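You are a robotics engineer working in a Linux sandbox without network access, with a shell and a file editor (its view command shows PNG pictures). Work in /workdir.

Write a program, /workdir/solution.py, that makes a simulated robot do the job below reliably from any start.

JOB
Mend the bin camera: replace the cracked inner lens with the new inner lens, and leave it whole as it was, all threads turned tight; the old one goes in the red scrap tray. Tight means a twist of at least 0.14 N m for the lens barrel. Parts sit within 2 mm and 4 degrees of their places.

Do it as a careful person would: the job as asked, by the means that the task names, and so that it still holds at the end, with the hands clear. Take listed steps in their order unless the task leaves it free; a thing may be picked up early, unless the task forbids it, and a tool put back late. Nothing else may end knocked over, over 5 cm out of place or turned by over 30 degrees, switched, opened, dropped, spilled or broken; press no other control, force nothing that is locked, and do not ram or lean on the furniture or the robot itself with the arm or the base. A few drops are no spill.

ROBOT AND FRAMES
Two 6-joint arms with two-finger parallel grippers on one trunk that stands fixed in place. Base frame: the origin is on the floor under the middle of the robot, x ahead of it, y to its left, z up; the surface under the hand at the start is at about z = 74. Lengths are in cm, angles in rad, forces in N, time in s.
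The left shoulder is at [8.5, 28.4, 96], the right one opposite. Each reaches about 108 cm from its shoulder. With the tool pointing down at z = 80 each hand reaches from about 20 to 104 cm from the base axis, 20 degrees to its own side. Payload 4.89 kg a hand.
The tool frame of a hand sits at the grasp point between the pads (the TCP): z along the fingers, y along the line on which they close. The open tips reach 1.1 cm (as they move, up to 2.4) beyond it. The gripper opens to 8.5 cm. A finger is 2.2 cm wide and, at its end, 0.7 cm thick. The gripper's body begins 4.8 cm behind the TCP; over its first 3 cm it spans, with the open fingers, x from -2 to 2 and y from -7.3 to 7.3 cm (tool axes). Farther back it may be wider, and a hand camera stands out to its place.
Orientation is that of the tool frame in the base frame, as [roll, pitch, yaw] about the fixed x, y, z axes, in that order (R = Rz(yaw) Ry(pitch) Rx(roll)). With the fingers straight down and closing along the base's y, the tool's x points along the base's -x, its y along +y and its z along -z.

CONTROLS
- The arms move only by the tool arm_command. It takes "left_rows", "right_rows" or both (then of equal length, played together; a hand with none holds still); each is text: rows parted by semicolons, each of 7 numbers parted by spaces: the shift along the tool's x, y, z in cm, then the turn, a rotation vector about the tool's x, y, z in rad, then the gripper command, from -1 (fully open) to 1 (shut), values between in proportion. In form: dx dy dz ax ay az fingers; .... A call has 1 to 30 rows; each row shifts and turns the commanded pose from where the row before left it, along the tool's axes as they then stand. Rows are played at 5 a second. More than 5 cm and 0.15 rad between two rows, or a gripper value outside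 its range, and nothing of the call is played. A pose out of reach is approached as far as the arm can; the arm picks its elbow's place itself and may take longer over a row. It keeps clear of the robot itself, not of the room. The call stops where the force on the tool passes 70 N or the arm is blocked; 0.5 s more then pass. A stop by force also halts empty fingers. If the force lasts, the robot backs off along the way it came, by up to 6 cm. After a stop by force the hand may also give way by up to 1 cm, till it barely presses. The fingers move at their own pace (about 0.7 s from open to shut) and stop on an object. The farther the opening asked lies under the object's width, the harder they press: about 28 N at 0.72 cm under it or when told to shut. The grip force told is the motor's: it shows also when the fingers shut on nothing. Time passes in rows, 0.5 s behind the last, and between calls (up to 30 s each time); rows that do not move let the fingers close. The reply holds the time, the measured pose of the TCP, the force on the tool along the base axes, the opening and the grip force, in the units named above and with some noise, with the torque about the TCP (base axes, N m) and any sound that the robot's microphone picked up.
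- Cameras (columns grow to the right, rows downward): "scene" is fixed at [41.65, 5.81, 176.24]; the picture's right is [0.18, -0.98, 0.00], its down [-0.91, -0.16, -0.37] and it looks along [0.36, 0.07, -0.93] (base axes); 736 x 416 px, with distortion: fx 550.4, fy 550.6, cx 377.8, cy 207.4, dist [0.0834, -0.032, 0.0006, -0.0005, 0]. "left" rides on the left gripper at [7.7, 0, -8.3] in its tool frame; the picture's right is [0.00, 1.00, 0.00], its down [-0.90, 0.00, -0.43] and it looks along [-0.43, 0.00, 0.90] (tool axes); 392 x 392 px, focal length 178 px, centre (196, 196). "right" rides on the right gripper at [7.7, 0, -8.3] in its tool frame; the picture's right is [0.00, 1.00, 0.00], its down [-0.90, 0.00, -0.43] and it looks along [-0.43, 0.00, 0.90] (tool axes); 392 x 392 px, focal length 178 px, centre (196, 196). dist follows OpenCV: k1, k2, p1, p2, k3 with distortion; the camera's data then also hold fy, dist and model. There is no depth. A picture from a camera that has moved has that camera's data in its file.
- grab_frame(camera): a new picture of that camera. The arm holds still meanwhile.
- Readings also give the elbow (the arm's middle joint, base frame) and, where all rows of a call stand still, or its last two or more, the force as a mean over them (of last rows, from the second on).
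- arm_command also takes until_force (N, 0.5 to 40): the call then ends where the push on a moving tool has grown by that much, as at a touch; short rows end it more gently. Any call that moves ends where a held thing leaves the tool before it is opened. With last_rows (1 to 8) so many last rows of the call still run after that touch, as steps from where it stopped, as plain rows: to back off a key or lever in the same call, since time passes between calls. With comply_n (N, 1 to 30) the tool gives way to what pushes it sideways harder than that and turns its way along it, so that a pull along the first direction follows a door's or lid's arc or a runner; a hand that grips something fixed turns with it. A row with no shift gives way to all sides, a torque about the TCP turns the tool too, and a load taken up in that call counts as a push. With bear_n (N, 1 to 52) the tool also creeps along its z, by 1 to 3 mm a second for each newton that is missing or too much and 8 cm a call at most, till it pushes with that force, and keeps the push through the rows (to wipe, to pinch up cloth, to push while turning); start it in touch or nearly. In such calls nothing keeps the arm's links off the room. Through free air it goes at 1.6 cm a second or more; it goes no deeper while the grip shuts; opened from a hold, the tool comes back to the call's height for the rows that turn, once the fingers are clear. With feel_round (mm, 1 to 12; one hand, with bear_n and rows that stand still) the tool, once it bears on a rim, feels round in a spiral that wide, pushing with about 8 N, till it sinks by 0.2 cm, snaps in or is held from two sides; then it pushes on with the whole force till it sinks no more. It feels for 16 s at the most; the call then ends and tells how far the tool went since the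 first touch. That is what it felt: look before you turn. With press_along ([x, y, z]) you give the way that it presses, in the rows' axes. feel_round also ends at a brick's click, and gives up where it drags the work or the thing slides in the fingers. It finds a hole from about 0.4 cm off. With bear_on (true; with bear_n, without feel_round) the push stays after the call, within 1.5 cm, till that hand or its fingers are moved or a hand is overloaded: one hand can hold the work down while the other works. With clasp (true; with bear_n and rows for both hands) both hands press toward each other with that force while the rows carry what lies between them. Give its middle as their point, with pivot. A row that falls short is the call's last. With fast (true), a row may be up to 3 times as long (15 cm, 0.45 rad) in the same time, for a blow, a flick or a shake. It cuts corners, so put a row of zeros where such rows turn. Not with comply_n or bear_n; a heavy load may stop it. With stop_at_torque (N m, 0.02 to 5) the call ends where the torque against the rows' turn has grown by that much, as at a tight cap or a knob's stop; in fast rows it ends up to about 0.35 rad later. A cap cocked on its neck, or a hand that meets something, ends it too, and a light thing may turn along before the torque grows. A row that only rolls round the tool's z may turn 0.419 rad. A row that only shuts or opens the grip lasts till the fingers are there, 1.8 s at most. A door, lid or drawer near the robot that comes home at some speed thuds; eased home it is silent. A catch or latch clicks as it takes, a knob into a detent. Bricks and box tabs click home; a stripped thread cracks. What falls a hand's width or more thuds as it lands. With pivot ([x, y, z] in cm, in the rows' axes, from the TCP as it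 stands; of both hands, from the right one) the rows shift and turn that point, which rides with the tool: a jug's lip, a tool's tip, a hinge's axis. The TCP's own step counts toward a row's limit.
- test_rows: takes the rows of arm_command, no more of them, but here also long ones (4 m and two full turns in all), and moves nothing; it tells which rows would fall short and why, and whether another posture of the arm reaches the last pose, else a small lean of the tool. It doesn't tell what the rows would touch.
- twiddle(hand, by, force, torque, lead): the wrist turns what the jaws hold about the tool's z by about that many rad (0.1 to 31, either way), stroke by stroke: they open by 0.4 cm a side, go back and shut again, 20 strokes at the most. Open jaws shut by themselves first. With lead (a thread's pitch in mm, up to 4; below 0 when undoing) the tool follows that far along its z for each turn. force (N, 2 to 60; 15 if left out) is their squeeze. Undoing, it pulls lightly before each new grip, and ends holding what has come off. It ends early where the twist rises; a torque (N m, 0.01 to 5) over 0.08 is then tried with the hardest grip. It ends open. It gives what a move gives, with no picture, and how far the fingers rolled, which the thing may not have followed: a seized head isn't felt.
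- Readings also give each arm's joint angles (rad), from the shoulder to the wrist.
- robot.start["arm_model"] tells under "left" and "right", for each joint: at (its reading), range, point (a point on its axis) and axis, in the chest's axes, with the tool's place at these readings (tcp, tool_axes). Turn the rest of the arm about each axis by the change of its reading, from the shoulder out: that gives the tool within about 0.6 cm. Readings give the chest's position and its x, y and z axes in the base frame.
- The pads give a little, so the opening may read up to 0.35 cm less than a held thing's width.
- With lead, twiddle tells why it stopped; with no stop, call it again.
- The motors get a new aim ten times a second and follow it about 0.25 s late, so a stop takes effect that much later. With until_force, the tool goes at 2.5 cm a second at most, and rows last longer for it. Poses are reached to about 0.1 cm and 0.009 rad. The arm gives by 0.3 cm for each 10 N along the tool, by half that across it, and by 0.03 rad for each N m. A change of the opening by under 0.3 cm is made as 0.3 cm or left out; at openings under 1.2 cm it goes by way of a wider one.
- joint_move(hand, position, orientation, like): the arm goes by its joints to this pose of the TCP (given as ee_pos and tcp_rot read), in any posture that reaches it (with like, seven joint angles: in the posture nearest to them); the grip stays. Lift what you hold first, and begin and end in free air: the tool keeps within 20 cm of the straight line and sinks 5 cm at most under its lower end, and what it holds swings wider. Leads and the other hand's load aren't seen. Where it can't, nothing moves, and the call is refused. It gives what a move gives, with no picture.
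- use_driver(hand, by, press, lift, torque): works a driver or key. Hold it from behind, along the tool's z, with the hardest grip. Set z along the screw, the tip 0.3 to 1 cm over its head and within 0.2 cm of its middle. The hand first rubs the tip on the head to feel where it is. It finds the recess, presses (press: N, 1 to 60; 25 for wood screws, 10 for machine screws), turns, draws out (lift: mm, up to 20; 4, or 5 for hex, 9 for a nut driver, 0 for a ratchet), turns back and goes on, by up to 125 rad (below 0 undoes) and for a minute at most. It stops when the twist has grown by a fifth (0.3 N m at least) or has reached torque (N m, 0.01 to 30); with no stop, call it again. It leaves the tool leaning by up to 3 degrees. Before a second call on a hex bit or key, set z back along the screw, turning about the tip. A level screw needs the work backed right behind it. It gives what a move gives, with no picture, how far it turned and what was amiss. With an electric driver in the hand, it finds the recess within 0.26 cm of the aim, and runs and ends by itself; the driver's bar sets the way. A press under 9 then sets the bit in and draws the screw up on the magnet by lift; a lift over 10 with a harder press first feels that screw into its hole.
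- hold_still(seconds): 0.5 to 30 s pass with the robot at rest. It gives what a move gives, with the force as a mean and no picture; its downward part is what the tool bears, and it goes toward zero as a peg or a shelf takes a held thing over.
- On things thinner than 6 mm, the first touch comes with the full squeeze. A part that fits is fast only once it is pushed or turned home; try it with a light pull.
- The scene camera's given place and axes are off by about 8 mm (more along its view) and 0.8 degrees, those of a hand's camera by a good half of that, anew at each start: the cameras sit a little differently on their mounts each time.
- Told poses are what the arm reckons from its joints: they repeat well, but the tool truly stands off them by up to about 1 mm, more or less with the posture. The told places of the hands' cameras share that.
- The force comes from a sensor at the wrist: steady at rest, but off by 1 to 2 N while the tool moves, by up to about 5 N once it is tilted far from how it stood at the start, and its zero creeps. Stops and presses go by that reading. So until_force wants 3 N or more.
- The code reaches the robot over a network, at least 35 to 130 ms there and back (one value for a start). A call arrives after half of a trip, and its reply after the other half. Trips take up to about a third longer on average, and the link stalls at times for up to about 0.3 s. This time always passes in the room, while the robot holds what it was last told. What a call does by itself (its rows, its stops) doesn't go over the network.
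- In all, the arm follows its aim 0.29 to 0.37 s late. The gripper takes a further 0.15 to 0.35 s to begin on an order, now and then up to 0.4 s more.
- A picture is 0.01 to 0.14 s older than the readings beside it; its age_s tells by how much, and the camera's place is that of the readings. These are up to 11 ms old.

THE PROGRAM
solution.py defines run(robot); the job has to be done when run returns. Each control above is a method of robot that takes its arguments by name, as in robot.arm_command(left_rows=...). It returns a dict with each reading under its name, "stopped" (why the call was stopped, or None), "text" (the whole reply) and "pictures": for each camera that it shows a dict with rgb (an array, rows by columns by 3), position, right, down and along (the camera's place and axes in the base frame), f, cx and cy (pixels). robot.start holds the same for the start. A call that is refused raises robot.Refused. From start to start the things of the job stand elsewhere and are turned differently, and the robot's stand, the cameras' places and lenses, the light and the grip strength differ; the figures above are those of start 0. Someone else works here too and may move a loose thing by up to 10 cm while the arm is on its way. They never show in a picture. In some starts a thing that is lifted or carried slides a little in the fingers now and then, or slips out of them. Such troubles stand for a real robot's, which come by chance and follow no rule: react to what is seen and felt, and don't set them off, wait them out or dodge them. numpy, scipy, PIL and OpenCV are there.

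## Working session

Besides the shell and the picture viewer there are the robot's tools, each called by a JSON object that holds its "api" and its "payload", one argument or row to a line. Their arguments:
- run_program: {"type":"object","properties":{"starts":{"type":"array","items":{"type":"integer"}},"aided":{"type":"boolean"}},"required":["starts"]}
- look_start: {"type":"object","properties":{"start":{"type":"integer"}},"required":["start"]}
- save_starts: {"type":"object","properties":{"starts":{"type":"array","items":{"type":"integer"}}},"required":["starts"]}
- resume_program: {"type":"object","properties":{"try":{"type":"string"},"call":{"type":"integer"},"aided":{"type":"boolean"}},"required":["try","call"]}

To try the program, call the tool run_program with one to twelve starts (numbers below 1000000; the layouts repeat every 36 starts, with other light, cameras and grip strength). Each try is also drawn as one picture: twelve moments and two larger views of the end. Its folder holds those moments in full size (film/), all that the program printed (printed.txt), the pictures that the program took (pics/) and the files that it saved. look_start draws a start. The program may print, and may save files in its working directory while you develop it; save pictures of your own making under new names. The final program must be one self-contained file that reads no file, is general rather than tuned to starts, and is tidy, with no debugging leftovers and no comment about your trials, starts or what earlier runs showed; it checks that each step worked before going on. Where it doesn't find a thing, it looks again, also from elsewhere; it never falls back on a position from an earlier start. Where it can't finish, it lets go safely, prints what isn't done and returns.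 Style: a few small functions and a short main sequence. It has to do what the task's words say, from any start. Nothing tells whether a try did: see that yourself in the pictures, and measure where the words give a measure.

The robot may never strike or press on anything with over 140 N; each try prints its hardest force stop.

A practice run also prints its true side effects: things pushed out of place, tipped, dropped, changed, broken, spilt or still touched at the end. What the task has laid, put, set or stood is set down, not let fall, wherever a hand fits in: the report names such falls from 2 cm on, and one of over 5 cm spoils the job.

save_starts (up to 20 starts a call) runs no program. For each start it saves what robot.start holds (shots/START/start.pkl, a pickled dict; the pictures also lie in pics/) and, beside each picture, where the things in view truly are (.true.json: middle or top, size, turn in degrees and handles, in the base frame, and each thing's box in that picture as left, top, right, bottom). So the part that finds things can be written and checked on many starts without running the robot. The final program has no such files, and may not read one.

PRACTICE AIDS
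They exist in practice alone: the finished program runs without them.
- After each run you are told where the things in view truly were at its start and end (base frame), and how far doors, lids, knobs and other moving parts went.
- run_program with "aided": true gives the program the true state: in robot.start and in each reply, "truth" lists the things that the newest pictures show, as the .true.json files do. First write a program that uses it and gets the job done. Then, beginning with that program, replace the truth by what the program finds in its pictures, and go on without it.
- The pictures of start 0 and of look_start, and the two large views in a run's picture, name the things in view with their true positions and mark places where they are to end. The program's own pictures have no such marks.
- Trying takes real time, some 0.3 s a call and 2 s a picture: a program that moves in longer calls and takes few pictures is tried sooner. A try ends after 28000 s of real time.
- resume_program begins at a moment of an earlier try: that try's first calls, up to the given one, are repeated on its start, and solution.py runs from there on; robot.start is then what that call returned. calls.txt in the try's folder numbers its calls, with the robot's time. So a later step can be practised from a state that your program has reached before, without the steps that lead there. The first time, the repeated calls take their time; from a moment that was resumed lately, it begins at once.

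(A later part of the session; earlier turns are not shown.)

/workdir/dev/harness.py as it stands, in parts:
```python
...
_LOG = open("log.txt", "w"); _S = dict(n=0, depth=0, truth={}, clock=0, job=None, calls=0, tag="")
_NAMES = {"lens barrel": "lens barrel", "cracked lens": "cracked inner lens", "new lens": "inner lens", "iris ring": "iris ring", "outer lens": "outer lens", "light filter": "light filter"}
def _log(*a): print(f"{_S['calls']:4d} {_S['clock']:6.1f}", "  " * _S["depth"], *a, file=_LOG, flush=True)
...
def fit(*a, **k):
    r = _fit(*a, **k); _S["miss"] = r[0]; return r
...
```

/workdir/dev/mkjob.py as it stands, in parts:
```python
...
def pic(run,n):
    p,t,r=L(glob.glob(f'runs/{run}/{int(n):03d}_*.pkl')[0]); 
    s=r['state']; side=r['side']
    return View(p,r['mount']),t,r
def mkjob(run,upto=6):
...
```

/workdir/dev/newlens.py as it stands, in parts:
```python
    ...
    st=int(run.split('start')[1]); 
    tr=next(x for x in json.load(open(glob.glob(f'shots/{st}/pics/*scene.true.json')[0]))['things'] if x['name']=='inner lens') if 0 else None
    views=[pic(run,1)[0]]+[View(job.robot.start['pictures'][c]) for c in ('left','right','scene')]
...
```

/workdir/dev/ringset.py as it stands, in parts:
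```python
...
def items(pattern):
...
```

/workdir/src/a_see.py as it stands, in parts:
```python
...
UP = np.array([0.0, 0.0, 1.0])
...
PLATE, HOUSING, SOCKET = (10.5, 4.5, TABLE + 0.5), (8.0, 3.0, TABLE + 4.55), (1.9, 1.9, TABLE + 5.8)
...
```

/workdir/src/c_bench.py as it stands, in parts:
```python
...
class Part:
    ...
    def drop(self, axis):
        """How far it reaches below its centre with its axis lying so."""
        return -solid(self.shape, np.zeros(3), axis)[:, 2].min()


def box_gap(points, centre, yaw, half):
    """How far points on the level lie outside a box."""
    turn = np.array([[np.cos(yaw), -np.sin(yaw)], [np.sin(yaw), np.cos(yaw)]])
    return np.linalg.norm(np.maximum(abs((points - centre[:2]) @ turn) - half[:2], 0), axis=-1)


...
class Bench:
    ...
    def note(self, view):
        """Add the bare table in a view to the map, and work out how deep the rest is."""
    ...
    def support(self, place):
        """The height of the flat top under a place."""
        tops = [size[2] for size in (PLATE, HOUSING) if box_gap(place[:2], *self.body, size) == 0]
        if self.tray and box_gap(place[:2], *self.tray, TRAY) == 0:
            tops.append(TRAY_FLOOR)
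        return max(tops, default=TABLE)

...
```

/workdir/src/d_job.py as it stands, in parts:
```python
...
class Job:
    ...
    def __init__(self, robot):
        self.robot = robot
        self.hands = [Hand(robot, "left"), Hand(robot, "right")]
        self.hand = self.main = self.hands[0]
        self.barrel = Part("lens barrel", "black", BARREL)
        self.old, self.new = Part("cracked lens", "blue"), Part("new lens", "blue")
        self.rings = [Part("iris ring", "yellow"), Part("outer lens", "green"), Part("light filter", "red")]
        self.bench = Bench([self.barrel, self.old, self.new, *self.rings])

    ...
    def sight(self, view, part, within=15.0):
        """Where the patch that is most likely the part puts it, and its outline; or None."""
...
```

```bash
cd /workdir && cat dev/full.py dev/crops.py dev/mkjob.py; ls runs/024_start1025 | head -70 | tr '\n' ' '; python3 dev/full.py 024_start1025 39 40 41 42 43 44
```

```text
import sys; sys.path.insert(0,'dev')
from lib import *
run=sys.argv[1]; ims=[]
for n in sys.argv[2:]:
    f=glob.glob(f'runs/{run}/{int(n):03d}_*.pkl')[0]; p,t,r=L(f)
    im=(255*(p['rgb']/255.)**0.8).astype('u1'); im=cv2.resize(im,(392,392)) if im.shape[0]!=392 else im.copy()
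    cv2.putText(im,f.split('/')[-1][:-4],(3,14),0,0.5,(255,255,0),1); ims.append(im)
sheet(ims,4)
import sys; sys.path.insert(0,'dev')
from lib import *
def crop(f,name,half=30,sc=4,gamma=0.6):
    p,t,r=L(f); v=View(p,r.get('mount',np.zeros(6)))
    if name not in t: return np.zeros((2*half*sc,2*half*sc,3),'u1')
    c=np.round(v.project(np.array(t[name]['centre'],float)[None])[0]).astype(int)
    c=np.clip(c,0,p['rgb'].shape[1::-1])
    im=np.pad(p['rgb'],((half,half),(half,half),(0,0)))[c[1]:c[1]+2*half,c[0]:c[0]+2*half]
    im=(255*(im/255.)**gamma).astype('u1'); im=cv2.resize(im,None,fx=sc,fy=sc,interpolation=cv2.INTER_CUBIC)
    cv2.putText(im,f"{f.split('/')[-2][4:]} #{f.split('/')[-1][:3]} t{t[name]['tilt']} z{t[name]['centre'][2]}",(3,14),0,0.45,(255,255,0),1)
    return im
if __name__=='__main__':
    name=sys.argv[1]; run=sys.argv[2]
    sheet([crop(glob.glob(f'runs/{run}/{int(n):03d}_*.pkl')[0],name) for n in sys.argv[3:]],5)
import sys; sys.path.insert(0,'dev')
from lib import *
def pic(run,n):
    p,t,r=L(glob.glob(f'runs/{run}/{int(n):03d}_*.pkl')[0]); 
    s=r['state']; side=r['side']
    return View(p,r['mount']),t,r
def mkjob(run,upto=6):
    st=int(run.split('start')[1]); job=Job(Fake(st%36)); b=job.bench
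    views=[View(job.robot.start['pictures'][c]) for c in ('left','right','scene')]
    v,t,r=pic(run,1)
    b.body=find_body([v]) or find_body(views); b.tray=first(map(find_tray,[v]+views))
    for p in (job.old,*job.rings,job.barrel): p.centre,p.fitted=job.home(p),True
    for x in views+[pic(run,n)[0] for n in range(1,upto+1)]: b.note(x)
    return job
001_survey.pkl 002_calibrate-lens.pkl 003_calibrate-lens.pkl 004_calibrate-lens.pkl 005_calibrate-lens.pkl 006_unscrew.pkl 007_put_down-lens.pkl 008_calibrate-light.pkl 009_calibrate-light.pkl 010_calibrate-light.pkl 011_calibrate-light.pkl 012_approach-light.pkl 013_approach-light.pkl 014_close_on-light.pkl 015_put_down-light.pkl 016_approach-outer.pkl 017_approach-outer.pkl 018_close_on-outer.pkl 019_put_down-outer.pkl 020_approach-iris.pkl 021_approach-iris.pkl 022_close_on-iris.pkl 023_put_down-iris.pkl 024_calibrate-cracked.pkl 025_calibrate-cracked.pkl 026_calibrate-cracked.pkl 027_calibrate-cracked.pkl 028_approach-cracked.pkl 029_approach-cracked.pkl 030_close_on-cracked.pkl 031_scrap.pkl 032_put_down-cracked.pkl 033_scrap.pkl 034_approach-new.pkl 035_approach-new.pkl 036_approach-new.pkl 037_close_on-new.pkl 038_study-new.pkl 039_study-new.pkl 040_study-new.pkl 041_study-new.pkl 042_study-new.pkl 043_study-new.pkl 044_study-new.pkl 045_approach-new.pkl 046_approach-new.pkl 047_close_on-new.pkl 048_lower_on-new.pkl 049_lower_on-new.pkl 050_lower_on-new.pkl 051_lower_on-new.pkl 052_lower_on-new.pkl 053_lower_on-new.pkl 054_lower_on-new.pkl 055_seat-new.pkl 056_approach-iris.pkl 057_approach-iris.pkl 058_close_on-iris.pkl 059_lower_on-iris.pkl 060_lower_on-iris.pkl 061_lower_on-iris.pkl 062_lower_on-iris.pkl 063_lower_on-iris.pkl 064_lower_on-iris.pkl 065_lower_on-iris.pkl 066_study-iris.pkl 067_study-iris.pkl 068_study-iris.pkl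 069_study-iris.pkl 070_study-iris.pkl 
```

View /workdir/pics/v.png

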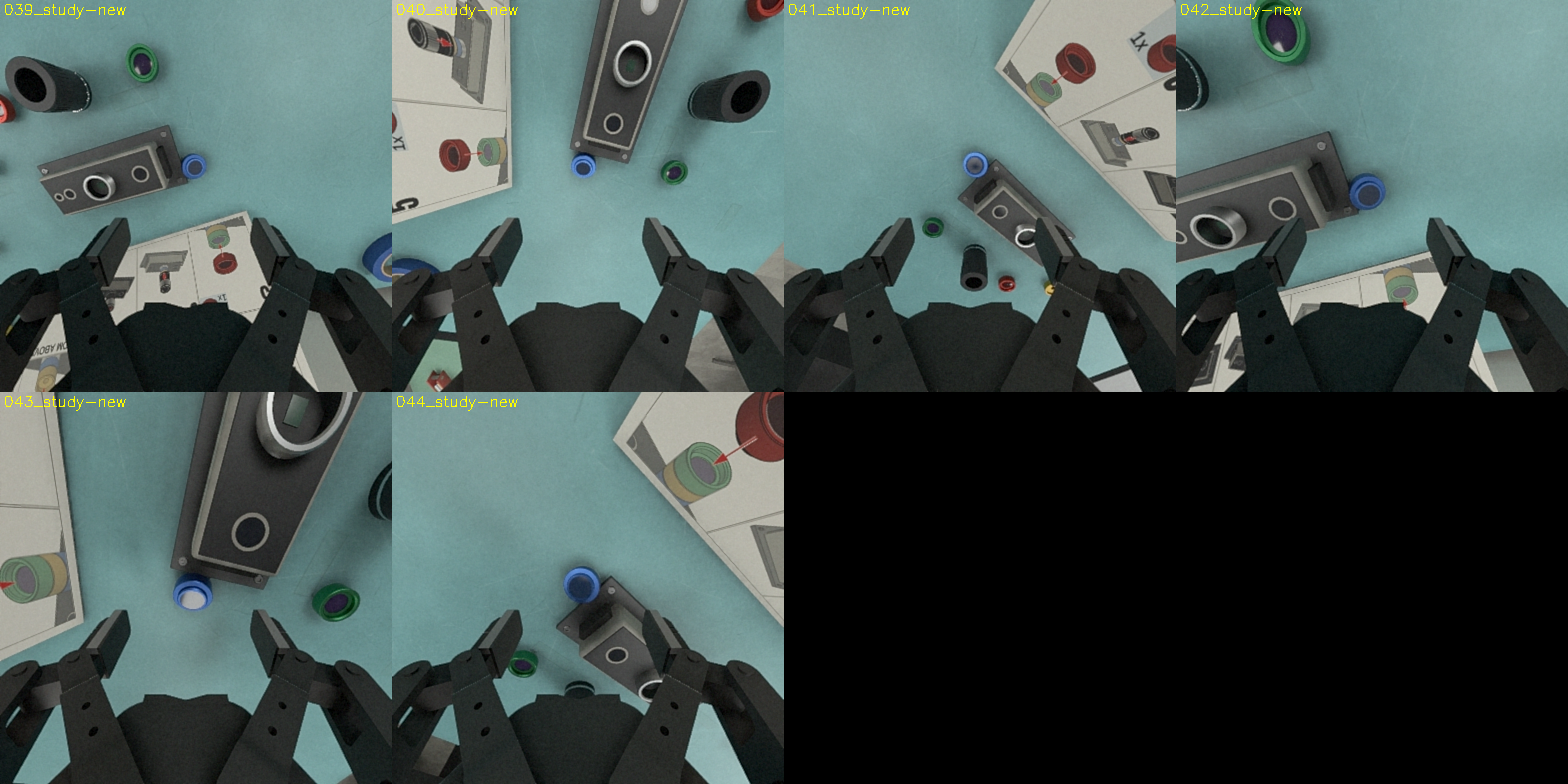

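```bash
cd /workdir && cat dev/lib.py; ls runs | tr '\n' ' '; grep -l "study" runs/*/log.txt | wc -l
```

```text
import pickle,glob,sys,time,json
for f in ('a_see','b_move','c_bench','d_job'): exec(open(f'/workdir/src/{f}.py').read())
from PIL import Image
np.set_printoptions(precision=2,suppress=True,linewidth=200)
def L(f):
    r=pickle.load(open(f,'rb')); p=list(r['pictures'].values())[0]
    return p,{x['name']:x for x in r.get('truth',[])},r
def overlay(v,edges,pts,half=42,sc=4,text=''):
    c=np.round(edges.mean(0)).astype(int)
    im=np.pad(v.camera['rgb'],((half,half),(half,half),(0,0)))[c[1]:c[1]+2*half,c[0]:c[0]+2*half]
    im=(255*(im/255.)**0.7).astype('u1')
    im=cv2.resize(im,None,fx=sc,fy=sc,interpolation=cv2.INTER_CUBIC)
    tr=lambda p:((p-c+half+.5)*sc-.5)
    if pts is not None:
        uv=v.project(pts); cv2.polylines(im,[cv2.convexHull(np.round(tr(uv)).astype('i4'))],True,(255,255,255),1)
    for p in tr(edges): cv2.circle(im,tuple(np.round(p).astype(int)),1,(255,255,0),-1)
    cv2.putText(im,text,(3,14),0,0.45,(255,0,255),1)
    return im
def sheet(ims,cols,out='pics/v.png'):
    ims=list(ims)
    while len(ims)%cols: ims.append(np.zeros_like(ims[0]))
    Image.fromarray(np.vstack([np.hstack(ims[r:r+cols]) for r in range(0,len(ims),cols)])).save(out)
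class Fake:
    def __init__(s,n): s.start=pickle.load(open(f'/workdir/shots/{n}/start.pkl','rb'))
004_start0 005_start0 006_start0 007_start0 008_start0 009_start0 010_start0 011_start0 012_start1 012_start2 012_start3 012_start4 012_start6 012_start8 013_start7 014_start1 015_start1 016_start2 017_start0 017_start19 017_start3 017_start32 017_start5 017_start7 018_start0 018_start19 018_start3 018_start32 018_start5 018_start7 019_start10 019_start11 019_start12 019_start13 019_start14 019_start9 020_start15 020_start16 020_start17 020_start18 020_start20 020_start21 020_start22 020_start23 020_start24 020_start25 020_start26 020_start27 021_start11 021_start12 021_start13 021_start14 021_start25 021_start28 021_start29 021_start30 021_start31 021_start33 021_start34 021_start9 022_start11 022_start12 022_start13 022_start14 022_start19 022_start25 022_start28 022_start30 022_start31 022_start33 022_start34 022_start35 023_start1008 023_start1009 023_start1010 023_start1011 023_start1012 023_start1013 023_start1014 023_start1015 023_start1016 023_start1017 023_start1018 023_start1019 024_start1020 024_start1021 024_start1022 024_start1023 024_start1024 024_start1025 024_start1026 024_start1027 024_start1028 024_start1029 024_start1030 024_start1031 52
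```

```bash
cd /workdir && cat > dev/studies.py <<'EOF'
import sys,re; sys.path.insert(0,'dev')
from mkjob import *
from multiprocessing import Pool
NAMES={"lens barrel": "lens barrel", "cracked lens": "cracked inner lens", "new lens": "inner lens", "iris ring": "iris ring", "outer lens": "outer lens", "light filter": "light filter"}
def cases():
    out=[]
    for f in sorted(glob.glob('runs/0[12]*/log.txt')):
        run=f.split('/')[1]
        if int(run[:3])<17: continue
        name=None
        for l in open(f):
            m=re.search(r'study [lr] (.*)$',l)
            if m: name=m.group(1).strip()
            m=re.search(r'= #(\d+) miss',l)
            if m and name:
                if name!='lens barrel' and 'UNKNOWN' not in l: out.append((run,int(m.group(1)),name))
                name=None
    return out
def load(c):
    run,n,name=c
    job=mkjob(run); b=job.bench
    part=next(p for p in b.parts if p.name==name)
    vs=[pic(run,k) for k in (n-2,n-1,n)]
    t=vs[-1][1].get(NAMES[name]) or vs[0][1].get(NAMES[name])
    if not t: return None
    for p in b.parts:
        tt=vs[-1][1].get(NAMES[p.name])
        if p is not part: p.centre=np.array(tt['centre'],float) if tt else None
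    part.centre=np.array(t['centre'],float); part.known=False; part.fitted=False
    for v in vs: b.note(v[0])
    s=[job.sight(v[0],part) for v in vs]; s=[x[1] for x in s if x]
    return job,part,s,t
def one(c):
    try: r=load(c)
    except Exception as e: return c,None,repr(e)
    if not r: return c,None,None
    job,part,s,t=r; b=job.bench
    if len(s)<2: return c,None,'few'
    res=[]
    for guess in (UP, -UP, *(np.array([np.cos(a), np.sin(a), 0]) for a in np.arange(6) * np.pi / 3)):
        miss,centre,axis,_=fit(s,part.shape,part.centre,guess,3.0,0.4,0)
        floor=b.support(centre)
        res.append(('free',miss,centre,axis,centre[2]-part.drop(axis)-floor))
        if guess[2]:
            m,c2,a2,_=fit(s,part.shape,np.r_[centre[:2],floor+part.half],guess)
            res.append(('flat',m,c2,a2,0))
    gap=box_gap(np.array(t['centre'][:2]),*b.body,PLATE)
    return c,(t,res,gap,len(s)),None
if __name__=='__main__':
    cs=cases(); print(len(cs))
    with Pool(8) as p: R=p.map(one,cs)
    pickle.dump(R,open('dev/studies.pkl','wb'))
EOF
nproc; OMP_NUM_THREADS=1 timeout 550 python3 dev/studies.py
```

```text
2
181
```

```bash
cd /workdir && cat > dev/studies2.py <<'EOF'
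import pickle,numpy as np
np.set_printoptions(precision=2,suppress=True,linewidth=200)
R=pickle.load(open('dev/studies.pkl','rb'))
rows=[]
for c,r,e in R:
    if not r: print(c,e); continue
    t,res,gap,n=r
    up=[x for x in res if x[0]=='flat' and x[3][2]>0][0]; dn=[x for x in res if x[0]=='flat' and x[3][2]<0][0]
    fr=[x for x in res if x[0]=='free']
    fu=min([x for x in fr if x[3][2]>0.7] or [('',9,np.zeros(3),np.zeros(3),0)],key=lambda x:x[1])
    fd=min([x for x in fr if x[3][2]<-0.7] or [('',9,np.zeros(3),np.zeros(3),0)],key=lambda x:x[1])
    fl=min([x for x in fr if abs(x[3][2])<=0.7] or [('',9,np.zeros(3),np.zeros(3),0)],key=lambda x:x[1])
    tl=lambda x:np.degrees(np.arccos(np.clip(x[3][2],-1,1)))
    rows.append((t['tilt'],f"{c[0][:3]}_{c[0].split('start')[1]:>4} #{c[1]:3d} {c[2][:6]:6s} tilt {t['tilt']:3d} z {t['centre'][2]:.1f} gap {gap:4.1f} | up {up[1]:.2f} dn {dn[1]:.2f} | fu {fu[1]:.2f} t{tl(fu):3.0f} h{fu[4]:5.2f} | fd {fd[1]:.2f} t{tl(fd):3.0f} h{fd[4]:5.2f} | fl {fl[1]:.2f}"))
for _,r in sorted(rows,key=lambda x:x[0]):
    if not 75<_<105: print(r)
EOF
python3 dev/studies2.py
```

```text
('021_start13', 78, 'cracked lens') None
('021_start13', 99, 'cracked lens') None
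('021_start31', 83, 'cracked lens') None
('021_start31', 90, 'cracked lens') None
('021_start34', 89, 'cracked lens') None
017_  19 # 63 cracke tilt   0 z 80.2 gap  0.0 | up 1.55 dn 1.96 | fu 0.41 t  4 h 0.63 | fd 0.42 t176 h 1.05 | fl 1.04
017_  19 # 69 cracke tilt   0 z 80.2 gap  0.0 | up 1.56 dn 1.97 | fu 0.32 t  3 h 0.63 | fd 0.31 t176 h 1.03 | fl 0.85
017_  19 # 75 cracke tilt   0 z 80.2 gap  0.0 | up 1.53 dn 1.99 | fu 0.34 t  5 h 0.61 | fd 0.34 t176 h 1.02 | fl 1.00
017_  19 # 81 cracke tilt   0 z 80.2 gap  0.0 | up 1.56 dn 1.99 | fu 0.36 t  4 h 0.65 | fd 0.36 t176 h 1.05 | fl 0.99
017_  19 # 87 cracke tilt   0 z 80.2 gap  0.0 | up 1.57 dn 2.02 | fu 0.33 t  4 h 0.64 | fd 0.33 t176 h 1.05 | fl 1.02
017_  19 # 93 cracke tilt   0 z 80.2 gap  0.0 | up 1.55 dn 2.00 | fu 0.37 t  4 h 0.63 | fd 0.37 t176 h 1.05 | fl 0.99
017_  19 # 99 cracke tilt   0 z 80.2 gap  0.0 | up 1.57 dn 2.05 | fu 0.32 t  5 h 0.62 | fd 0.32 t175 h 1.00 | fl 0.98
017_  19 #105 cracke tilt   0 z 80.2 gap  0.0 | up 1.51 dn 1.90 | fu 0.37 t  2 h 0.66 | fd 0.37 t178 h 1.09 | fl 1.03
017_  19 #111 cracke tilt   0 z 80.2 gap  0.0 | up 1.56 dn 2.00 | fu 0.35 t  5 h 0.62 | fd 0.35 t175 h 1.01 | fl 0.97
017_  19 #117 cracke tilt   0 z 80.2 gap  0.0 | up 1.61 dn 2.05 | fu 0.28 t  4 h 0.67 | fd 0.27 t177 h 1.09 | fl 0.96
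017_  19 #123 cracke tilt   0 z 80.2 gap  0.0 | up 1.58 dn 2.00 | fu 0.34 t  3 h 0.65 | fd 0.34 t177 h 1.06 | fl 0.98
017_   7 # 55 light  tilt   0 z 74.9 gap  7.9 | up 0.39 dn 0.55 | fu 0.14 t  3 h-0.26 | fd 0.14 t177 h 0.17 | fl 1.29
017_   7 # 67 light  tilt   0 z 74.9 gap 16.0 | up 0.31 dn 0.60 | fu 0.09 t  2 h-0.21 | fd 0.09 t178 h 0.22 | fl 1.38
017_   7 # 73 light  tilt   0 z 74.9 gap 15.1 | up 0.31 dn 0.59 | fu 0.09 t  2 h-0.21 | fd 0.09 t178 h 0.22 | fl 1.28
017_   7 # 79 light  tilt   0 z 74.9 gap 15.1 | up 0.30 dn 0.62 | fu 0.11 t  2 h-0.21 | fd 0.11 t178 h 0.22 | fl 1.27
017_   7 # 85 light  tilt   0 z 74.9 gap 15.1 | up 0.34 dn 0.57 | fu 0.11 t  1 h-0.20 | fd 0.11 t179 h 0.24 | fl 1.37
017_   7 # 91 light  tilt   0 z 74.9 gap 15.1 | up 0.34 dn 0.56 | fu 0.11 t  3 h-0.25 | fd 0.11 t177 h 0.18 | fl 1.39
017_   7 # 97 light  tilt   0 z 74.9 gap 15.1 | up 0.37 dn 0.54 | fu 0.10 t  4 h-0.27 | fd 0.10 t176 h 0.15 | fl 1.30
018_  32 # 44 new le tilt   0 z 74.9 gap 15.9 | up 0.09 dn 0.99 | fu 0.08 t  1 h-0.05 | fd 0.08 t179 h 0.39 | fl 1.26
018_  32 # 65 outer  tilt   0 z 74.9 gap 10.2 | up 0.14 dn 0.96 | fu 0.10 t  3 h-0.10 | fd 0.10 t177 h 0.32 | fl 1.28
018_  32 # 82 light  tilt   0 z 74.9 gap 15.4 | up 0.08 dn 1.00 | fu 0.06 t  2 h-0.06 | fd 0.06 t178 h 0.38 | fl 1.35
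018_   7 # 64 light  tilt   0 z 74.9 gap  7.8 | up 0.08 dn 1.22 | fu 0.06 t  2 h-0.05 | fd 0.06 t178 h 0.39 | fl 1.24
018_   7 # 77 light  tilt   0 z 74.9 gap  7.9 | up 0.08 dn 1.22 | fu 0.07 t  2 h-0.05 | fd 0.07 t178 h 0.39 | fl 1.30
018_   7 # 90 light  tilt   0 z 74.9 gap  7.9 | up 0.12 dn 1.19 | fu 0.08 t  2 h-0.08 | fd 0.08 t178 h 0.35 | fl 1.31
018_   7 #103 light  tilt   0 z 74.9 gap  7.9 | up 0.07 dn 1.24 | fu 0.05 t  2 h-0.05 | fd 0.05 t178 h 0.38 | fl 1.31
018_   7 #116 light  tilt   0 z 74.9 gap  7.9 | up 0.08 dn 1.21 | fu 0.07 t  2 h-0.06 | fd 0.07 t178 h 0.37 | fl 1.32
018_   7 #129 light  tilt   0 z 74.9 gap  7.8 | up 0.05 dn 1.22 | fu 0.05 t  1 h-0.03 | fd 0.05 t179 h 0.41 | fl 1.29
018_   7 #142 light  tilt   0 z 74.9 gap  7.8 | up 0.10 dn 1.20 | fu 0.07 t  2 h-0.06 | fd 0.07 t178 h 0.37 | fl 1.31
019_  10 # 33 cracke tilt   0 z 74.9 gap  3.2 | up 0.10 dn 0.90 | fu 0.10 t  2 h-0.05 | fd 0.10 t178 h 0.38 | fl 1.20
019_  11 # 29 iris r tilt   0 z 74.9 gap  7.9 | up 0.37 dn 1.29 | fu 0.37 t  0 h 0.00 | fd 0.37 t180 h 0.45 | fl 1.37
019_  11 # 49 cracke tilt   0 z 74.9 gap 13.8 | up 0.40 dn 1.18 | fu 0.35 t  1 h-0.09 | fd 0.35 t179 h 0.35 | fl 1.35
019_  11 # 83 cracke tilt   0 z 74.9 gap 15.3 | up 0.27 dn 1.04 | fu 0.10 t  1 h 0.11 | fd 0.30 t176 h 0.30 | fl 0.65
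019_  11 # 95 cracke tilt   0 z 74.9 gap 15.3 | up 0.25 dn 0.65 | fu 0.21 t  3 h-0.13 | fd 0.21 t177 h 0.28 | fl 0.29
019_   9 # 63 new le tilt   0 z 74.9 gap 19.9 | up 0.17 dn 0.91 | fu 0.15 t  3 h-0.03 | fd 0.22 t174 h 0.20 | fl 0.42
019_   9 # 71 new le tilt   0 z 74.9 gap 19.8 | up 0.19 dn 1.02 | fu 0.13 t  3 h-0.10 | fd 0.14 t178 h 0.33 | fl 1.20
019_   9 # 79 new le tilt   0 z 74.9 gap 20.2 | up 0.15 dn 0.98 | fu 0.09 t  1 h-0.07 | fd 0.09 t179 h 0.37 | fl 1.27
019_   9 # 89 new le tilt   0 z 74.9 gap 17.5 | up 0.12 dn 1.00 | fu 0.08 t  0 h-0.04 | fd 0.08 t180 h 0.40 | fl 1.26
019_   9 #140 light  tilt   0 z 74.9 gap 16.1 | up 0.10 dn 1.17 | fu 0.08 t  1 h-0.05 | fd 0.08 t179 h 0.40 | fl 1.31
019_   9 #157 light  tilt   0 z 74.9 gap  7.7 | up 0.07 dn 1.15 | fu 0.06 t  1 h-0.04 | fd 0.06 t179 h 0.40 | fl 1.29
019_   9 #176 light  tilt   0 z 74.9 gap  7.6 | up 0.10 dn 1.09 | fu 0.06 t  0 h-0.04 | fd 0.06 t180 h 0.40 | fl 1.31
019_   9 #195 light  tilt   0 z 74.9 gap  7.7 | up 0.10 dn 1.07 | fu 0.05 t  1 h-0.06 | fd 0.05 t179 h 0.38 | fl 1.31
019_   9 #214 light  tilt   0 z 74.9 gap  7.6 | up 0.06 dn 1.19 | fu 0.06 t  0 h-0.02 | fd 0.06 t180 h 0.43 | fl 1.29
020_  17 # 70 light  tilt   0 z 74.9 gap 24.2 | up 0.13 dn 1.42 | fu 0.06 t  1 h 0.02 | fd 0.06 t179 h 0.47 | fl 1.32
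020_  25 # 41 new le tilt   0 z 74.9 gap 12.5 | up 1.51 dn 1.81 | fu 1.13 t  1 h 0.39 | fd 1.13 t178 h 0.81 | fl 1.59
021_  11 # 48 new le tilt   0 z 74.9 gap  6.7 | up 0.28 dn 1.08 | fu 0.23 t  1 h-0.07 | fd 0.23 t179 h 0.37 | fl 1.29
021_  11 # 63 iris r tilt   0 z 74.9 gap  7.8 | up 0.27 dn 1.37 | fu 0.26 t  2 h-0.00 | fd 0.26 t178 h 0.43 | fl 1.41
021_  11 # 75 iris r tilt   0 z 74.9 gap  2.0 | up 0.33 dn 1.01 | fu 0.33 t  3 h-0.03 | fd 0.27 t154 h 0.15 | fl 1.38
021_  11 # 86 iris r tilt   0 z 74.9 gap  2.0 | up 0.29 dn 0.97 | fu 0.29 t  1 h-0.00 | fd 0.26 t155 h 0.15 | fl 1.46
021_  11 # 95 iris r tilt   0 z 74.9 gap  2.0 | up 0.32 dn 1.04 | fu 0.31 t  3 h-0.03 | fd 0.27 t154 h 0.14 | fl 1.33
021_  11 #104 iris r tilt   0 z 74.9 gap  2.0 | up 0.32 dn 1.05 | fu 0.32 t  2 h-0.03 | fd 0.32 t178 h 0.40 | fl 1.39
021_  11 #113 iris r tilt   0 z 74.9 gap  2.0 | up 0.33 dn 0.98 | fu 0.32 t  4 h-0.08 | fd 0.28 t156 h 0.17 | fl 1.43
021_  11 #124 iris r tilt   0 z 74.9 gap  2.0 | up 0.27 dn 0.96 | fu 0.28 t  1 h-0.00 | fd 0.24 t155 h 0.15 | fl 1.41
021_  11 #133 iris r tilt   0 z 74.9 gap  2.0 | up 0.29 dn 1.01 | fu 0.28 t  2 h-0.03 | fd 0.25 t156 h 0.20 | fl 1.33
021_  11 #142 iris r tilt   0 z 74.9 gap  2.0 | up 0.28 dn 0.97 | fu 0.27 t  4 h-0.06 | fd 0.25 t155 h 0.16 | fl 1.40
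021_  11 #151 iris r tilt   0 z 74.9 gap  2.0 | up 0.27 dn 1.04 | fu 0.26 t  3 h-0.03 | fd 0.26 t177 h 0.40 | fl 1.29
021_  11 #162 iris r tilt   0 z 74.9 gap  2.0 | up 0.32 dn 0.99 | fu 0.32 t  2 h-0.04 | fd 0.27 t155 h 0.16 | fl 1.34
021_  11 #171 iris r tilt   0 z 74.9 gap  2.0 | up 0.32 dn 0.95 | fu 0.31 t  3 h-0.07 | fd 0.26 t154 h 0.13 | fl 1.35
021_  11 #180 iris r tilt   0 z 74.9 gap  2.0 | up 0.30 dn 0.93 | fu 0.30 t  1 h-0.03 | fd 0.26 t154 h 0.12 | fl 1.43
021_  11 #189 iris r tilt   0 z 74.9 gap  2.0 | up 0.27 dn 0.98 | fu 0.27 t  1 h-0.03 | fd 0.27 t179 h 0.41 | fl 1.35
021_  11 #200 iris r tilt   0 z 74.9 gap  2.0 | up 0.24 dn 1.02 | fu 0.24 t  0 h 0.02 | fd 0.22 t156 h 0.21 | fl 1.44
021_  11 #209 iris r tilt   0 z 74.9 gap  2.0 | up 0.30 dn 0.96 | fu 0.30 t  1 h-0.00 | fd 0.24 t153 h 0.14 | fl 9.00
021_  11 #218 iris r tilt   0 z 74.9 gap  2.0 | up 0.29 dn 0.94 | fu 0.29 t  4 h-0.08 | fd 0.25 t155 h 0.12 | fl 1.37
021_  11 #227 iris r tilt   0 z 74.9 gap  2.0 | up 0.26 dn 1.01 | fu 0.26 t  1 h 0.02 | fd 0.24 t155 h 0.19 | fl 1.36
021_  11 #238 iris r tilt   0 z 74.9 gap  2.0 | up 0.31 dn 0.99 | fu 0.31 t  1 h-0.01 | fd 0.27 t154 h 0.17 | fl 1.33
021_  11 #247 iris r tilt   0 z 74.9 gap  2.0 | up 0.30 dn 1.01 | fu 0.30 t  2 h 0.00 | fd 0.25 t153 h 0.15 | fl 1.37
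021_  11 #256 iris r tilt   0 z 74.9 gap  2.0 | up 0.24 dn 0.97 | fu 0.24 t  1 h-0.00 | fd 0.22 t156 h 0.19 | fl 1.42
021_  11 #265 iris r tilt   0 z 74.9 gap  2.0 | up 0.34 dn 1.04 | fu 0.34 t  1 h-0.01 | fd 0.32 t155 h 0.03 | fl 1.39
021_  11 #276 iris r tilt   0 z 74.9 gap  2.0 | up 0.29 dn 0.93 | fu 0.29 t  2 h-0.05 | fd 0.25 t155 h 0.13 | fl 1.41
021_  13 # 47 cracke tilt   0 z 74.9 gap 16.6 | up 0.10 dn 1.00 | fu 0.07 t  1 h-0.07 | fd 0.07 t179 h 0.37 | fl 1.25
021_  28 # 53 cracke tilt   0 z 74.9 gap  9.1 | up 0.18 dn 0.83 | fu 0.06 t  1 h-0.10 | fd 0.06 t179 h 0.34 | fl 1.21
021_  28 # 63 cracke tilt   0 z 74.9 gap 12.0 | up 0.25 dn 0.93 | fu 0.09 t  3 h-0.16 | fd 0.09 t177 h 0.27 | fl 1.26
021_  28 # 98 light  tilt   0 z 74.9 gap 21.2 | up 0.18 dn 1.04 | fu 0.06 t  1 h-0.09 | fd 0.06 t179 h 0.36 | fl 1.23
021_  29 # 22 light  tilt   0 z 74.9 gap 22.4 | up 0.11 dn 1.32 | fu 0.07 t  2 h-0.01 | fd 0.07 t178 h 0.43 | fl 1.32
021_  29 # 43 cracke tilt   0 z 74.9 gap 23.0 | up 0.26 dn 1.24 | fu 0.23 t  4 h-0.04 | fd 0.23 t176 h 0.39 | fl 1.36
021_  29 # 69 iris r tilt   0 z 74.9 gap  6.0 | up 0.31 dn 1.14 | fu 0.13 t  2 h 0.09 | fd 0.13 t177 h 0.49 | fl 1.33
021_  29 # 81 iris r tilt   0 z 74.9 gap  7.6 | up 0.32 dn 1.27 | fu 0.14 t  3 h 0.05 | fd 0.14 t177 h 0.48 | fl 1.30
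021_  31 # 21 light  tilt   0 z 74.9 gap  3.8 | up 0.12 dn 0.78 | fu 0.09 t  4 h-0.09 | fd 0.09 t176 h 0.33 | fl 1.28
021_   9 # 25 outer  tilt   0 z 74.9 gap  7.7 | up 0.10 dn 1.07 | fu 0.07 t  2 h-0.06 | fd 0.07 t178 h 0.37 | fl 1.29
021_   9 # 55 new le tilt   0 z 74.9 gap 12.4 | up 0.07 dn 1.09 | fu 0.07 t  1 h-0.03 | fd 0.07 t179 h 0.41 | fl 1.30
021_   9 # 70 iris r tilt   0 z 74.9 gap 17.7 | up 0.23 dn 1.22 | fu 0.11 t  1 h 0.06 | fd 0.11 t179 h 0.50 | fl 1.28
021_   9 #110 outer  tilt   0 z 74.9 gap 16.0 | up 0.08 dn 1.07 | fu 0.05 t  1 h-0.06 | fd 0.05 t179 h 0.38 | fl 1.26
022_  13 # 37 cracke tilt   0 z 74.9 gap 15.5 | up 0.36 dn 0.89 | fu 0.23 t  5 h-0.22 | fd 0.23 t175 h 0.19 | fl 1.18
022_  13 # 53 new le tilt   0 z 74.9 gap 15.7 | up 0.15 dn 1.06 | fu 0.10 t  4 h-0.09 | fd 0.10 t176 h 0.33 | fl 1.20
022_  13 # 78 new le tilt   0 z 74.9 gap 22.6 | up 0.12 dn 1.01 | fu 0.08 t  3 h-0.09 | fd 0.08 t177 h 0.34 | fl 1.29
022_  14 # 34 iris r tilt   0 z 74.9 gap  8.5 | up 0.11 dn 1.17 | fu 0.11 t  1 h-0.02 | fd 0.11 t179 h 0.42 | fl 1.25
022_  14 # 70 outer  tilt   0 z 74.9 gap 23.7 | up 0.33 dn 0.99 | fu 0.07 t  1 h-0.14 | fd 0.07 t179 h 0.30 | fl 1.29
022_  19 # 43 new le tilt   0 z 74.9 gap 16.5 | up 0.09 dn 1.02 | fu 0.08 t  1 h-0.03 | fd 0.08 t179 h 0.42 | fl 1.19
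022_  30 # 54 iris r tilt   0 z 74.9 gap  4.6 | up 0.35 dn 1.10 | fu 0.17 t  4 h 0.05 | fd 0.16 t156 h 0.24 | fl 1.36
022_  30 # 66 iris r tilt   0 z 74.9 gap  3.3 | up 0.35 dn 1.05 | fu 0.18 t  2 h 0.10 | fd 0.15 t156 h 0.24 | fl 1.39
022_  31 # 56 iris r tilt   0 z 74.9 gap  2.9 | up 0.26 dn 1.20 | fu 0.13 t  1 h 0.06 | fd 0.13 t179 h 0.50 | fl 1.25
022_  31 # 68 cracke tilt   0 z 74.9 gap 13.6 | up 0.12 dn 0.92 | fu 0.07 t  2 h-0.08 | fd 0.07 t178 h 0.36 | fl 1.22
022_  31 # 88 new le tilt   0 z 74.9 gap 10.8 | up 0.14 dn 0.90 | fu 0.08 t  2 h-0.11 | fd 0.08 t178 h 0.33 | fl 1.18
022_  31 #114 light  tilt   0 z 74.9 gap  7.8 | up 0.13 dn 1.00 | fu 0.09 t  2 h-0.10 | fd 0.09 t178 h 0.34 | fl 1.31
022_  31 #126 light  tilt   0 z 74.9 gap  7.5 | up 0.12 dn 0.99 | fu 0.06 t  1 h-0.07 | fd 0.06 t179 h 0.37 | fl 1.34
022_  34 # 36 iris r tilt   0 z 74.9 gap  7.3 | up 0.40 dn 1.42 | fu 0.31 t  1 h 0.08 | fd 0.31 t179 h 0.52 | fl 1.32
022_  34 # 56 new le tilt   0 z 74.9 gap 23.7 | up 0.37 dn 1.32 | fu 0.35 t  1 h 0.01 | fd 0.35 t179 h 0.46 | fl 1.25
022_  34 # 76 outer  tilt   0 z 74.9 gap  9.6 | up 0.28 dn 1.26 | fu 0.25 t  2 h 0.01 | fd 0.25 t178 h 0.45 | fl 1.16
022_  34 # 88 outer  tilt   0 z 74.9 gap  9.6 | up 0.33 dn 1.24 | fu 0.31 t  2 h-0.01 | fd 0.31 t178 h 0.43 | fl 1.19
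023_1008 # 81 iris r tilt   0 z 74.9 gap 15.6 | up 0.21 dn 1.23 | fu 0.13 t  2 h 0.01 | fd 0.13 t178 h 0.44 | fl 1.27
023_1011 # 45 new le tilt   0 z 74.9 gap  4.2 | up 0.18 dn 1.05 | fu 0.14 t  4 h-0.05 | fd 0.14 t176 h 0.37 | fl 1.24
023_1012 # 83 light  tilt   0 z 74.9 gap 15.4 | up 0.13 dn 1.09 | fu 0.08 t  2 h-0.09 | fd 0.08 t178 h 0.35 | fl 1.29
023_1013 # 82 iris r tilt   0 z 74.9 gap 16.0 | up 0.16 dn 1.21 | fu 0.13 t  2 h-0.03 | fd 0.14 t178 h 0.40 | fl 1.35
024_1020 # 76 outer  tilt   0 z 74.9 gap 14.9 | up 0.23 dn 1.10 | fu 0.19 t  2 h-0.10 | fd 0.19 t178 h 0.34 | fl 1.25
024_1021 # 58 light  tilt   0 z 74.9 gap  2.9 | up 0.12 dn 0.99 | fu 0.09 t  2 h-0.10 | fd 0.09 t178 h 0.34 | fl 1.37
024_1024 # 41 cracke tilt   0 z 74.9 gap 17.7 | up 0.16 dn 0.91 | fu 0.08 t  2 h-0.10 | fd 0.08 t178 h 0.34 | fl 1.27
024_1024 # 72 new le tilt   0 z 74.9 gap  8.6 | up 0.20 dn 0.89 | fu 0.12 t  3 h-0.14 | fd 0.12 t177 h 0.29 | fl 1.22
024_1024 #103 new le tilt   0 z 74.9 gap 16.7 | up 0.21 dn 0.87 | fu 0.10 t  3 h-0.16 | fd 0.10 t177 h 0.26 | fl 1.22
024_1025 # 72 iris r tilt   0 z 74.9 gap  7.7 | up 0.17 dn 1.10 | fu 0.16 t  2 h-0.04 | fd 0.16 t178 h 0.40 | fl 1.35
024_1025 # 91 iris r tilt   0 z 74.9 gap  7.6 | up 0.17 dn 1.10 | fu 0.16 t  2 h-0.03 | fd 0.16 t178 h 0.41 | fl 1.36
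024_1025 #110 iris r tilt   0 z 74.9 gap  7.6 | up 0.19 dn 1.17 | fu 0.14 t  2 h 0.01 | fd 0.14 t178 h 0.45 | fl 1.36
024_1025 #129 iris r tilt   0 z 74.9 gap  7.7 | up 0.18 dn 1.14 | fu 0.15 t  2 h-0.01 | fd 0.15 t178 h 0.42 | fl 1.36
024_1025 #148 iris r tilt   0 z 74.9 gap  7.7 | up 0.19 dn 1.10 | fu 0.16 t  4 h-0.07 | fd 0.17 t177 h 0.36 | fl 1.37
024_1025 #167 iris r tilt   0 z 74.9 gap  7.7 | up 0.16 dn 1.12 | fu 0.15 t  2 h-0.04 | fd 0.15 t178 h 0.40 | fl 1.36
024_1025 #186 iris r tilt   0 z 74.9 gap  7.6 | up 0.20 dn 1.18 | fu 0.14 t  2 h 0.01 | fd 0.14 t178 h 0.45 | fl 1.32
024_1027 # 53 outer  tilt   0 z 74.9 gap  4.4 | up 0.07 dn 1.09 | fu 0.06 t  1 h-0.05 | fd 0.06 t179 h 0.39 | fl 1.16
021_  28 # 33 light  tilt   7 z 81.6 gap  7.4 | up 2.90 dn 2.89 | fu 0.13 t  8 h 6.51 | fd 0.13 t172 h 6.89 | fl 0.93
021_  28 # 91 light  tilt   7 z 81.6 gap  7.4 | up 2.90 dn 2.90 | fu 0.14 t  8 h 6.48 | fd 0.15 t172 h 6.86 | fl 1.03
021_   9 #125 light  tilt   7 z 75.0 gap  1.5 | up 0.31 dn 1.30 | fu 0.04 t  6 h 0.03 | fd 0.04 t174 h 0.44 | fl 1.25
023_1013 # 54 cracke tilt  15 z 80.5 gap  0.0 | up 1.63 dn 2.19 | fu 0.14 t 18 h 0.69 | fd 0.20 t162 h 0.96 | fl 1.11
023_1013 # 61 cracke tilt  15 z 80.5 gap  0.0 | up 1.70 dn 2.25 | fu 0.11 t 17 h 0.72 | fd 0.17 t163 h 1.03 | fl 1.11
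023_1013 # 37 iris r tilt  24 z 75.3 gap  1.5 | up 0.61 dn 1.08 | fu 0.20 t 25 h-0.09 | fd 0.23 t156 h 0.13 | fl 1.41
023_1013 # 75 iris r tilt  24 z 75.3 gap  1.5 | up 0.61 dn 1.09 | fu 0.19 t 25 h-0.08 | fd 0.22 t155 h 0.13 | fl 1.28
019_  13 # 68 cracke tilt  58 z 75.7 gap  8.5 | up 1.47 dn 1.78 | fu 9.00 t 90 h 0.00 | fd 9.00 t 90 h 0.00 | fl 0.09
019_  13 # 60 cracke tilt  59 z 75.7 gap  8.5 | up 1.50 dn 1.81 | fu 9.00 t 90 h 0.00 | fd 9.00 t 90 h 0.00 | fl 0.10
024_1025 # 44 new le tilt 166 z 75.3 gap  1.7 | up 0.48 dn 0.61 | fu 0.17 t 11 h-0.37 | fd 0.16 t167 h-0.05 | fl 1.32
019_   9 # 21 light  tilt 180 z 74.9 gap 15.0 | up 0.87 dn 0.10 | fu 0.04 t  1 h-0.52 | fd 0.04 t179 h-0.08 | fl 1.25
019_   9 # 33 outer  tilt 180 z 74.9 gap  6.0 | up 0.79 dn 0.15 | fu 0.05 t  1 h-0.55 | fd 0.05 t179 h-0.11 | fl 1.20
019_   9 #107 outer  tilt 180 z 81.6 gap  8.1 | up 2.83 dn 2.85 | fu 0.12 t  2 h 6.19 | fd 0.12 t178 h 6.62 | fl 1.15
021_  13 # 57 cracke tilt 180 z 74.9 gap 19.1 | up 1.20 dn 0.20 | fu 0.06 t  1 h-0.55 | fd 0.06 t179 h-0.11 | fl 1.24
021_  13 # 64 cracke tilt 180 z 74.9 gap 19.1 | up 1.20 dn 0.24 | fu 0.10 t  2 h-0.60 | fd 0.10 t178 h-0.16 | fl 1.21
021_  13 # 71 cracke tilt 180 z 74.9 gap 23.6 | up 1.19 dn 0.19 | fu 0.08 t  2 h-0.57 | fd 0.08 t178 h-0.14 | fl 1.22
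021_  13 # 85 cracke tilt 180 z 74.9 gap 23.5 | up 1.14 dn 0.17 | fu 0.11 t  2 h-0.57 | fd 0.11 t178 h-0.14 | fl 1.22
021_  13 # 92 cracke tilt 180 z 74.9 gap 23.3 | up 1.17 dn 0.21 | fu 0.07 t  1 h-0.57 | fd 0.07 t179 h-0.13 | fl 1.22
021_  31 # 41 cracke tilt 180 z 74.9 gap 13.5 | up 0.98 dn 0.14 | fu 0.10 t  2 h-0.55 | fd 0.10 t178 h-0.11 | fl 1.27
021_  31 # 48 cracke tilt 180 z 74.9 gap 13.5 | up 1.01 dn 0.17 | fu 0.08 t  2 h-0.57 | fd 0.08 t178 h-0.14 | fl 1.26
021_  31 # 55 cracke tilt 180 z 74.9 gap 25.1 | up 1.03 dn 0.14 | fu 0.10 t  1 h-0.51 | fd 0.10 t179 h-0.06 | fl 1.14
021_  31 # 62 cracke tilt 180 z 74.9 gap 25.1 | up 1.06 dn 0.17 | fu 0.11 t  2 h-0.54 | fd 0.11 t178 h-0.11 | fl 1.22
021_  31 # 69 cracke tilt 180 z 74.9 gap 23.0 | up 1.05 dn 0.15 | fu 0.11 t  2 h-0.53 | fd 0.11 t178 h-0.09 | fl 1.17
021_  31 # 76 cracke tilt 180 z 74.9 gap 23.0 | up 1.08 dn 0.19 | fu 0.11 t  2 h-0.57 | fd 0.11 t178 h-0.13 | fl 1.16
021_  31 # 97 cracke tilt 180 z 74.9 gap 23.1 | up 1.08 dn 0.17 | fu 0.09 t  1 h-0.54 | fd 0.09 t179 h-0.09 | fl 1.20
021_  34 # 37 iris r tilt 180 z 74.9 gap  6.6 | up 0.92 dn 0.39 | fu 0.33 t  1 h-0.38 | fd 0.33 t179 h 0.06 | fl 1.26
021_  34 # 54 cracke tilt 180 z 74.9 gap  9.3 | up 1.23 dn 0.33 | fu 0.31 t  0 h-0.43 | fd 0.31 t180 h 0.02 | fl 1.31
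021_  34 # 61 cracke tilt 180 z 74.9 gap  9.3 | up 1.20 dn 0.40 | fu 0.37 t  1 h-0.42 | fd 0.37 t179 h 0.02 | fl 1.31
021_  34 # 68 cracke tilt 180 z 74.9 gap 20.7 | up 1.29 dn 0.36 | fu 0.36 t  1 h-0.45 | fd 0.36 t179 h-0.00 | fl 1.22
021_  34 # 75 cracke tilt 180 z 74.9 gap 19.8 | up 1.19 dn 0.41 | fu 0.38 t  3 h-0.47 | fd 0.38 t177 h-0.04 | fl 1.16
021_  34 # 82 cracke tilt 180 z 74.9 gap 19.8 | up 1.20 dn 0.36 | fu 0.33 t  2 h-0.44 | fd 0.33 t178 h-0.01 | fl 1.25
021_  34 # 96 cracke tilt 180 z 74.9 gap 20.5 | up 1.22 dn 0.42 | fu 0.38 t  3 h-0.46 | fd 0.38 t177 h-0.03 | fl 1.18
021_  34 #103 cracke tilt 180 z 74.9 gap 20.5 | up 1.23 dn 0.40 | fu 0.37 t  2 h-0.45 | fd 0.37 t178 h-0.02 | fl 1.20
021_  34 #110 cracke tilt 180 z 74.9 gap 20.4 | up 1.27 dn 0.30 | fu 0.29 t  2 h-0.49 | fd 0.29 t178 h-0.05 | fl 1.16
021_  34 #117 cracke tilt 180 z 74.9 gap 20.5 | up 1.28 dn 0.42 | fu 0.41 t  1 h-0.44 | fd 0.41 t179 h 0.00 | fl 1.28
021_   9 # 87 outer  tilt 180 z 74.9 gap  3.2 | up 1.07 dn 0.12 | fu 0.06 t  2 h-0.55 | fd 0.06 t178 h-0.12 | fl 1.23
021_   9 # 96 outer  tilt 180 z 74.9 gap  3.2 | up 1.07 dn 0.10 | fu 0.05 t  1 h-0.51 | fd 0.05 t179 h-0.07 | fl 1.24
023_1008 # 58 iris r tilt 180 z 74.9 gap  5.3 | up 0.83 dn 0.23 | fu 0.11 t  1 h-0.41 | fd 0.11 t179 h 0.03 | fl 1.17
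023_1008 # 67 iris r tilt 180 z 74.9 gap  5.3 | up 0.87 dn 0.19 | fu 0.11 t  1 h-0.41 | fd 0.11 t179 h 0.03 | fl 1.19
023_1012 # 60 light  tilt 180 z 74.9 gap 13.3 | up 1.10 dn 0.14 | fu 0.07 t  1 h-0.54 | fd 0.07 t179 h-0.10 | fl 1.27
023_1012 # 69 light  tilt 180 z 74.9 gap 13.3 | up 1.12 dn 0.15 | fu 0.06 t  1 h-0.54 | fd 0.06 t179 h-0.10 | fl 1.27
024_1020 # 53 outer  tilt 180 z 74.9 gap 12.6 | up 1.17 dn 0.17 | fu 0.16 t  1 h-0.49 | fd 0.16 t179 h-0.05 | fl 1.27
024_1020 # 62 outer  tilt 180 z 74.9 gap 12.6 | up 1.24 dn 0.19 | fu 0.14 t  1 h-0.53 | fd 0.14 t179 h-0.09 | fl 1.24
024_1024 # 82 new le tilt 180 z 74.9 gap 17.2 | up 1.28 dn 0.24 | fu 0.09 t  2 h-0.60 | fd 0.09 t178 h-0.16 | fl 1.16
024_1024 # 89 new le tilt 180 z 74.9 gap 17.2 | up 1.26 dn 0.23 | fu 0.07 t  2 h-0.61 | fd 0.07 t178 h-0.17 | fl 1.16
```

```bash
cd /workdir && grep -c "does not go into" runs/0[12]*/log.txt | grep -v ":0"; cat > dev/lower.py <<'EOF'
import re,glob,numpy as np,collections
D=collections.defaultdict(list); tries=collections.Counter()
for f in sorted(glob.glob('runs/02*/log.txt')):
    goal=None
    for l in open(f):
        m=re.search(r'lower_on [lr] (.*?) \[(.*?)\]',l)
        if m: name=m.group(1); goal=float(m.group(2).split()[2]); n=0; continue
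        if goal is None: continue
        m=re.search(r'hold \[(.*?)\]',l)
        if m: h=float(m.group(1).split()[2]); continue
        m=re.search(r"until_force': 4\} \[(.*?)\]",l)
        if m:
            z=float(m.group(1).split(',')[2]); n+=1
            d=z-goal-h
            D[name=='lens barrel'].append((round(d,2),n,f.split('/')[1],name))
for k,v in D.items():
    print(k,len(v)); d=np.array([x[0] for x in v]); print(np.histogram(d,bins=[-1,-.4,-.3,-.2,-.15,-.1,-.05,0,.05,.1,.15,.2,.25,.3,.4,.6,1,9]))
    print([x for x in v if (x[0]>0.08 or x[0]<-0.3) and '1025' not in x[2]])
EOF
python3 dev/lower.py
```

```text
runs/018_start32/log.txt:1
runs/019_start9/log.txt:5
runs/024_start1025/log.txt:7
False 249
(array([ 0,  0,  1,  5, 19, 42, 58, 52, 10,  0,  1,  3,  4,  5,  0, 49,  0]), array([-1.  , -0.4 , -0.3 , -0.2 , -0.15, -0.1 , -0.05,  0.  ,  0.05,
        0.1 ,  0.15,  0.2 ,  0.25,  0.3 ,  0.4 ,  0.6 ,  1.  ,  9.  ]))
[(0.09, 1, '020_start15', 'new lens'), (0.27, 1, '020_start16', 'new lens'), (0.25, 1, '020_start23', 'new lens'), (0.23, 1, '020_start26', 'new lens'), (0.2, 1, '020_start27', 'new lens'), (0.29, 1, '022_start30', 'new lens'), (0.23, 1, '022_start31', 'new lens'), (0.09, 1, '023_start1019', 'outer lens')]
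True 51
(array([ 0,  0,  0,  2, 11, 26,  6,  0,  0,  0,  0,  0,  0,  0,  0,  0,  6]), array([-1.  , -0.4 , -0.3 , -0.2 , -0.15, -0.1 , -0.05,  0.  ,  0.05,
        0.1 ,  0.15,  0.2 ,  0.25,  0.3 ,  0.4 ,  0.6 ,  1.  ,  9.  ]))
[(1.79, 1, '022_start13', 'lens barrel'), (1.81, 2, '022_start13', 'lens barrel'), (1.83, 1, '023_start1009', 'lens barrel'), (1.88, 2, '023_start1009', 'lens barrel'), (5.87, 3, '023_start1009', 'lens barrel'), (5.84, 4, '023_start1009', 'lens barrel')]
```

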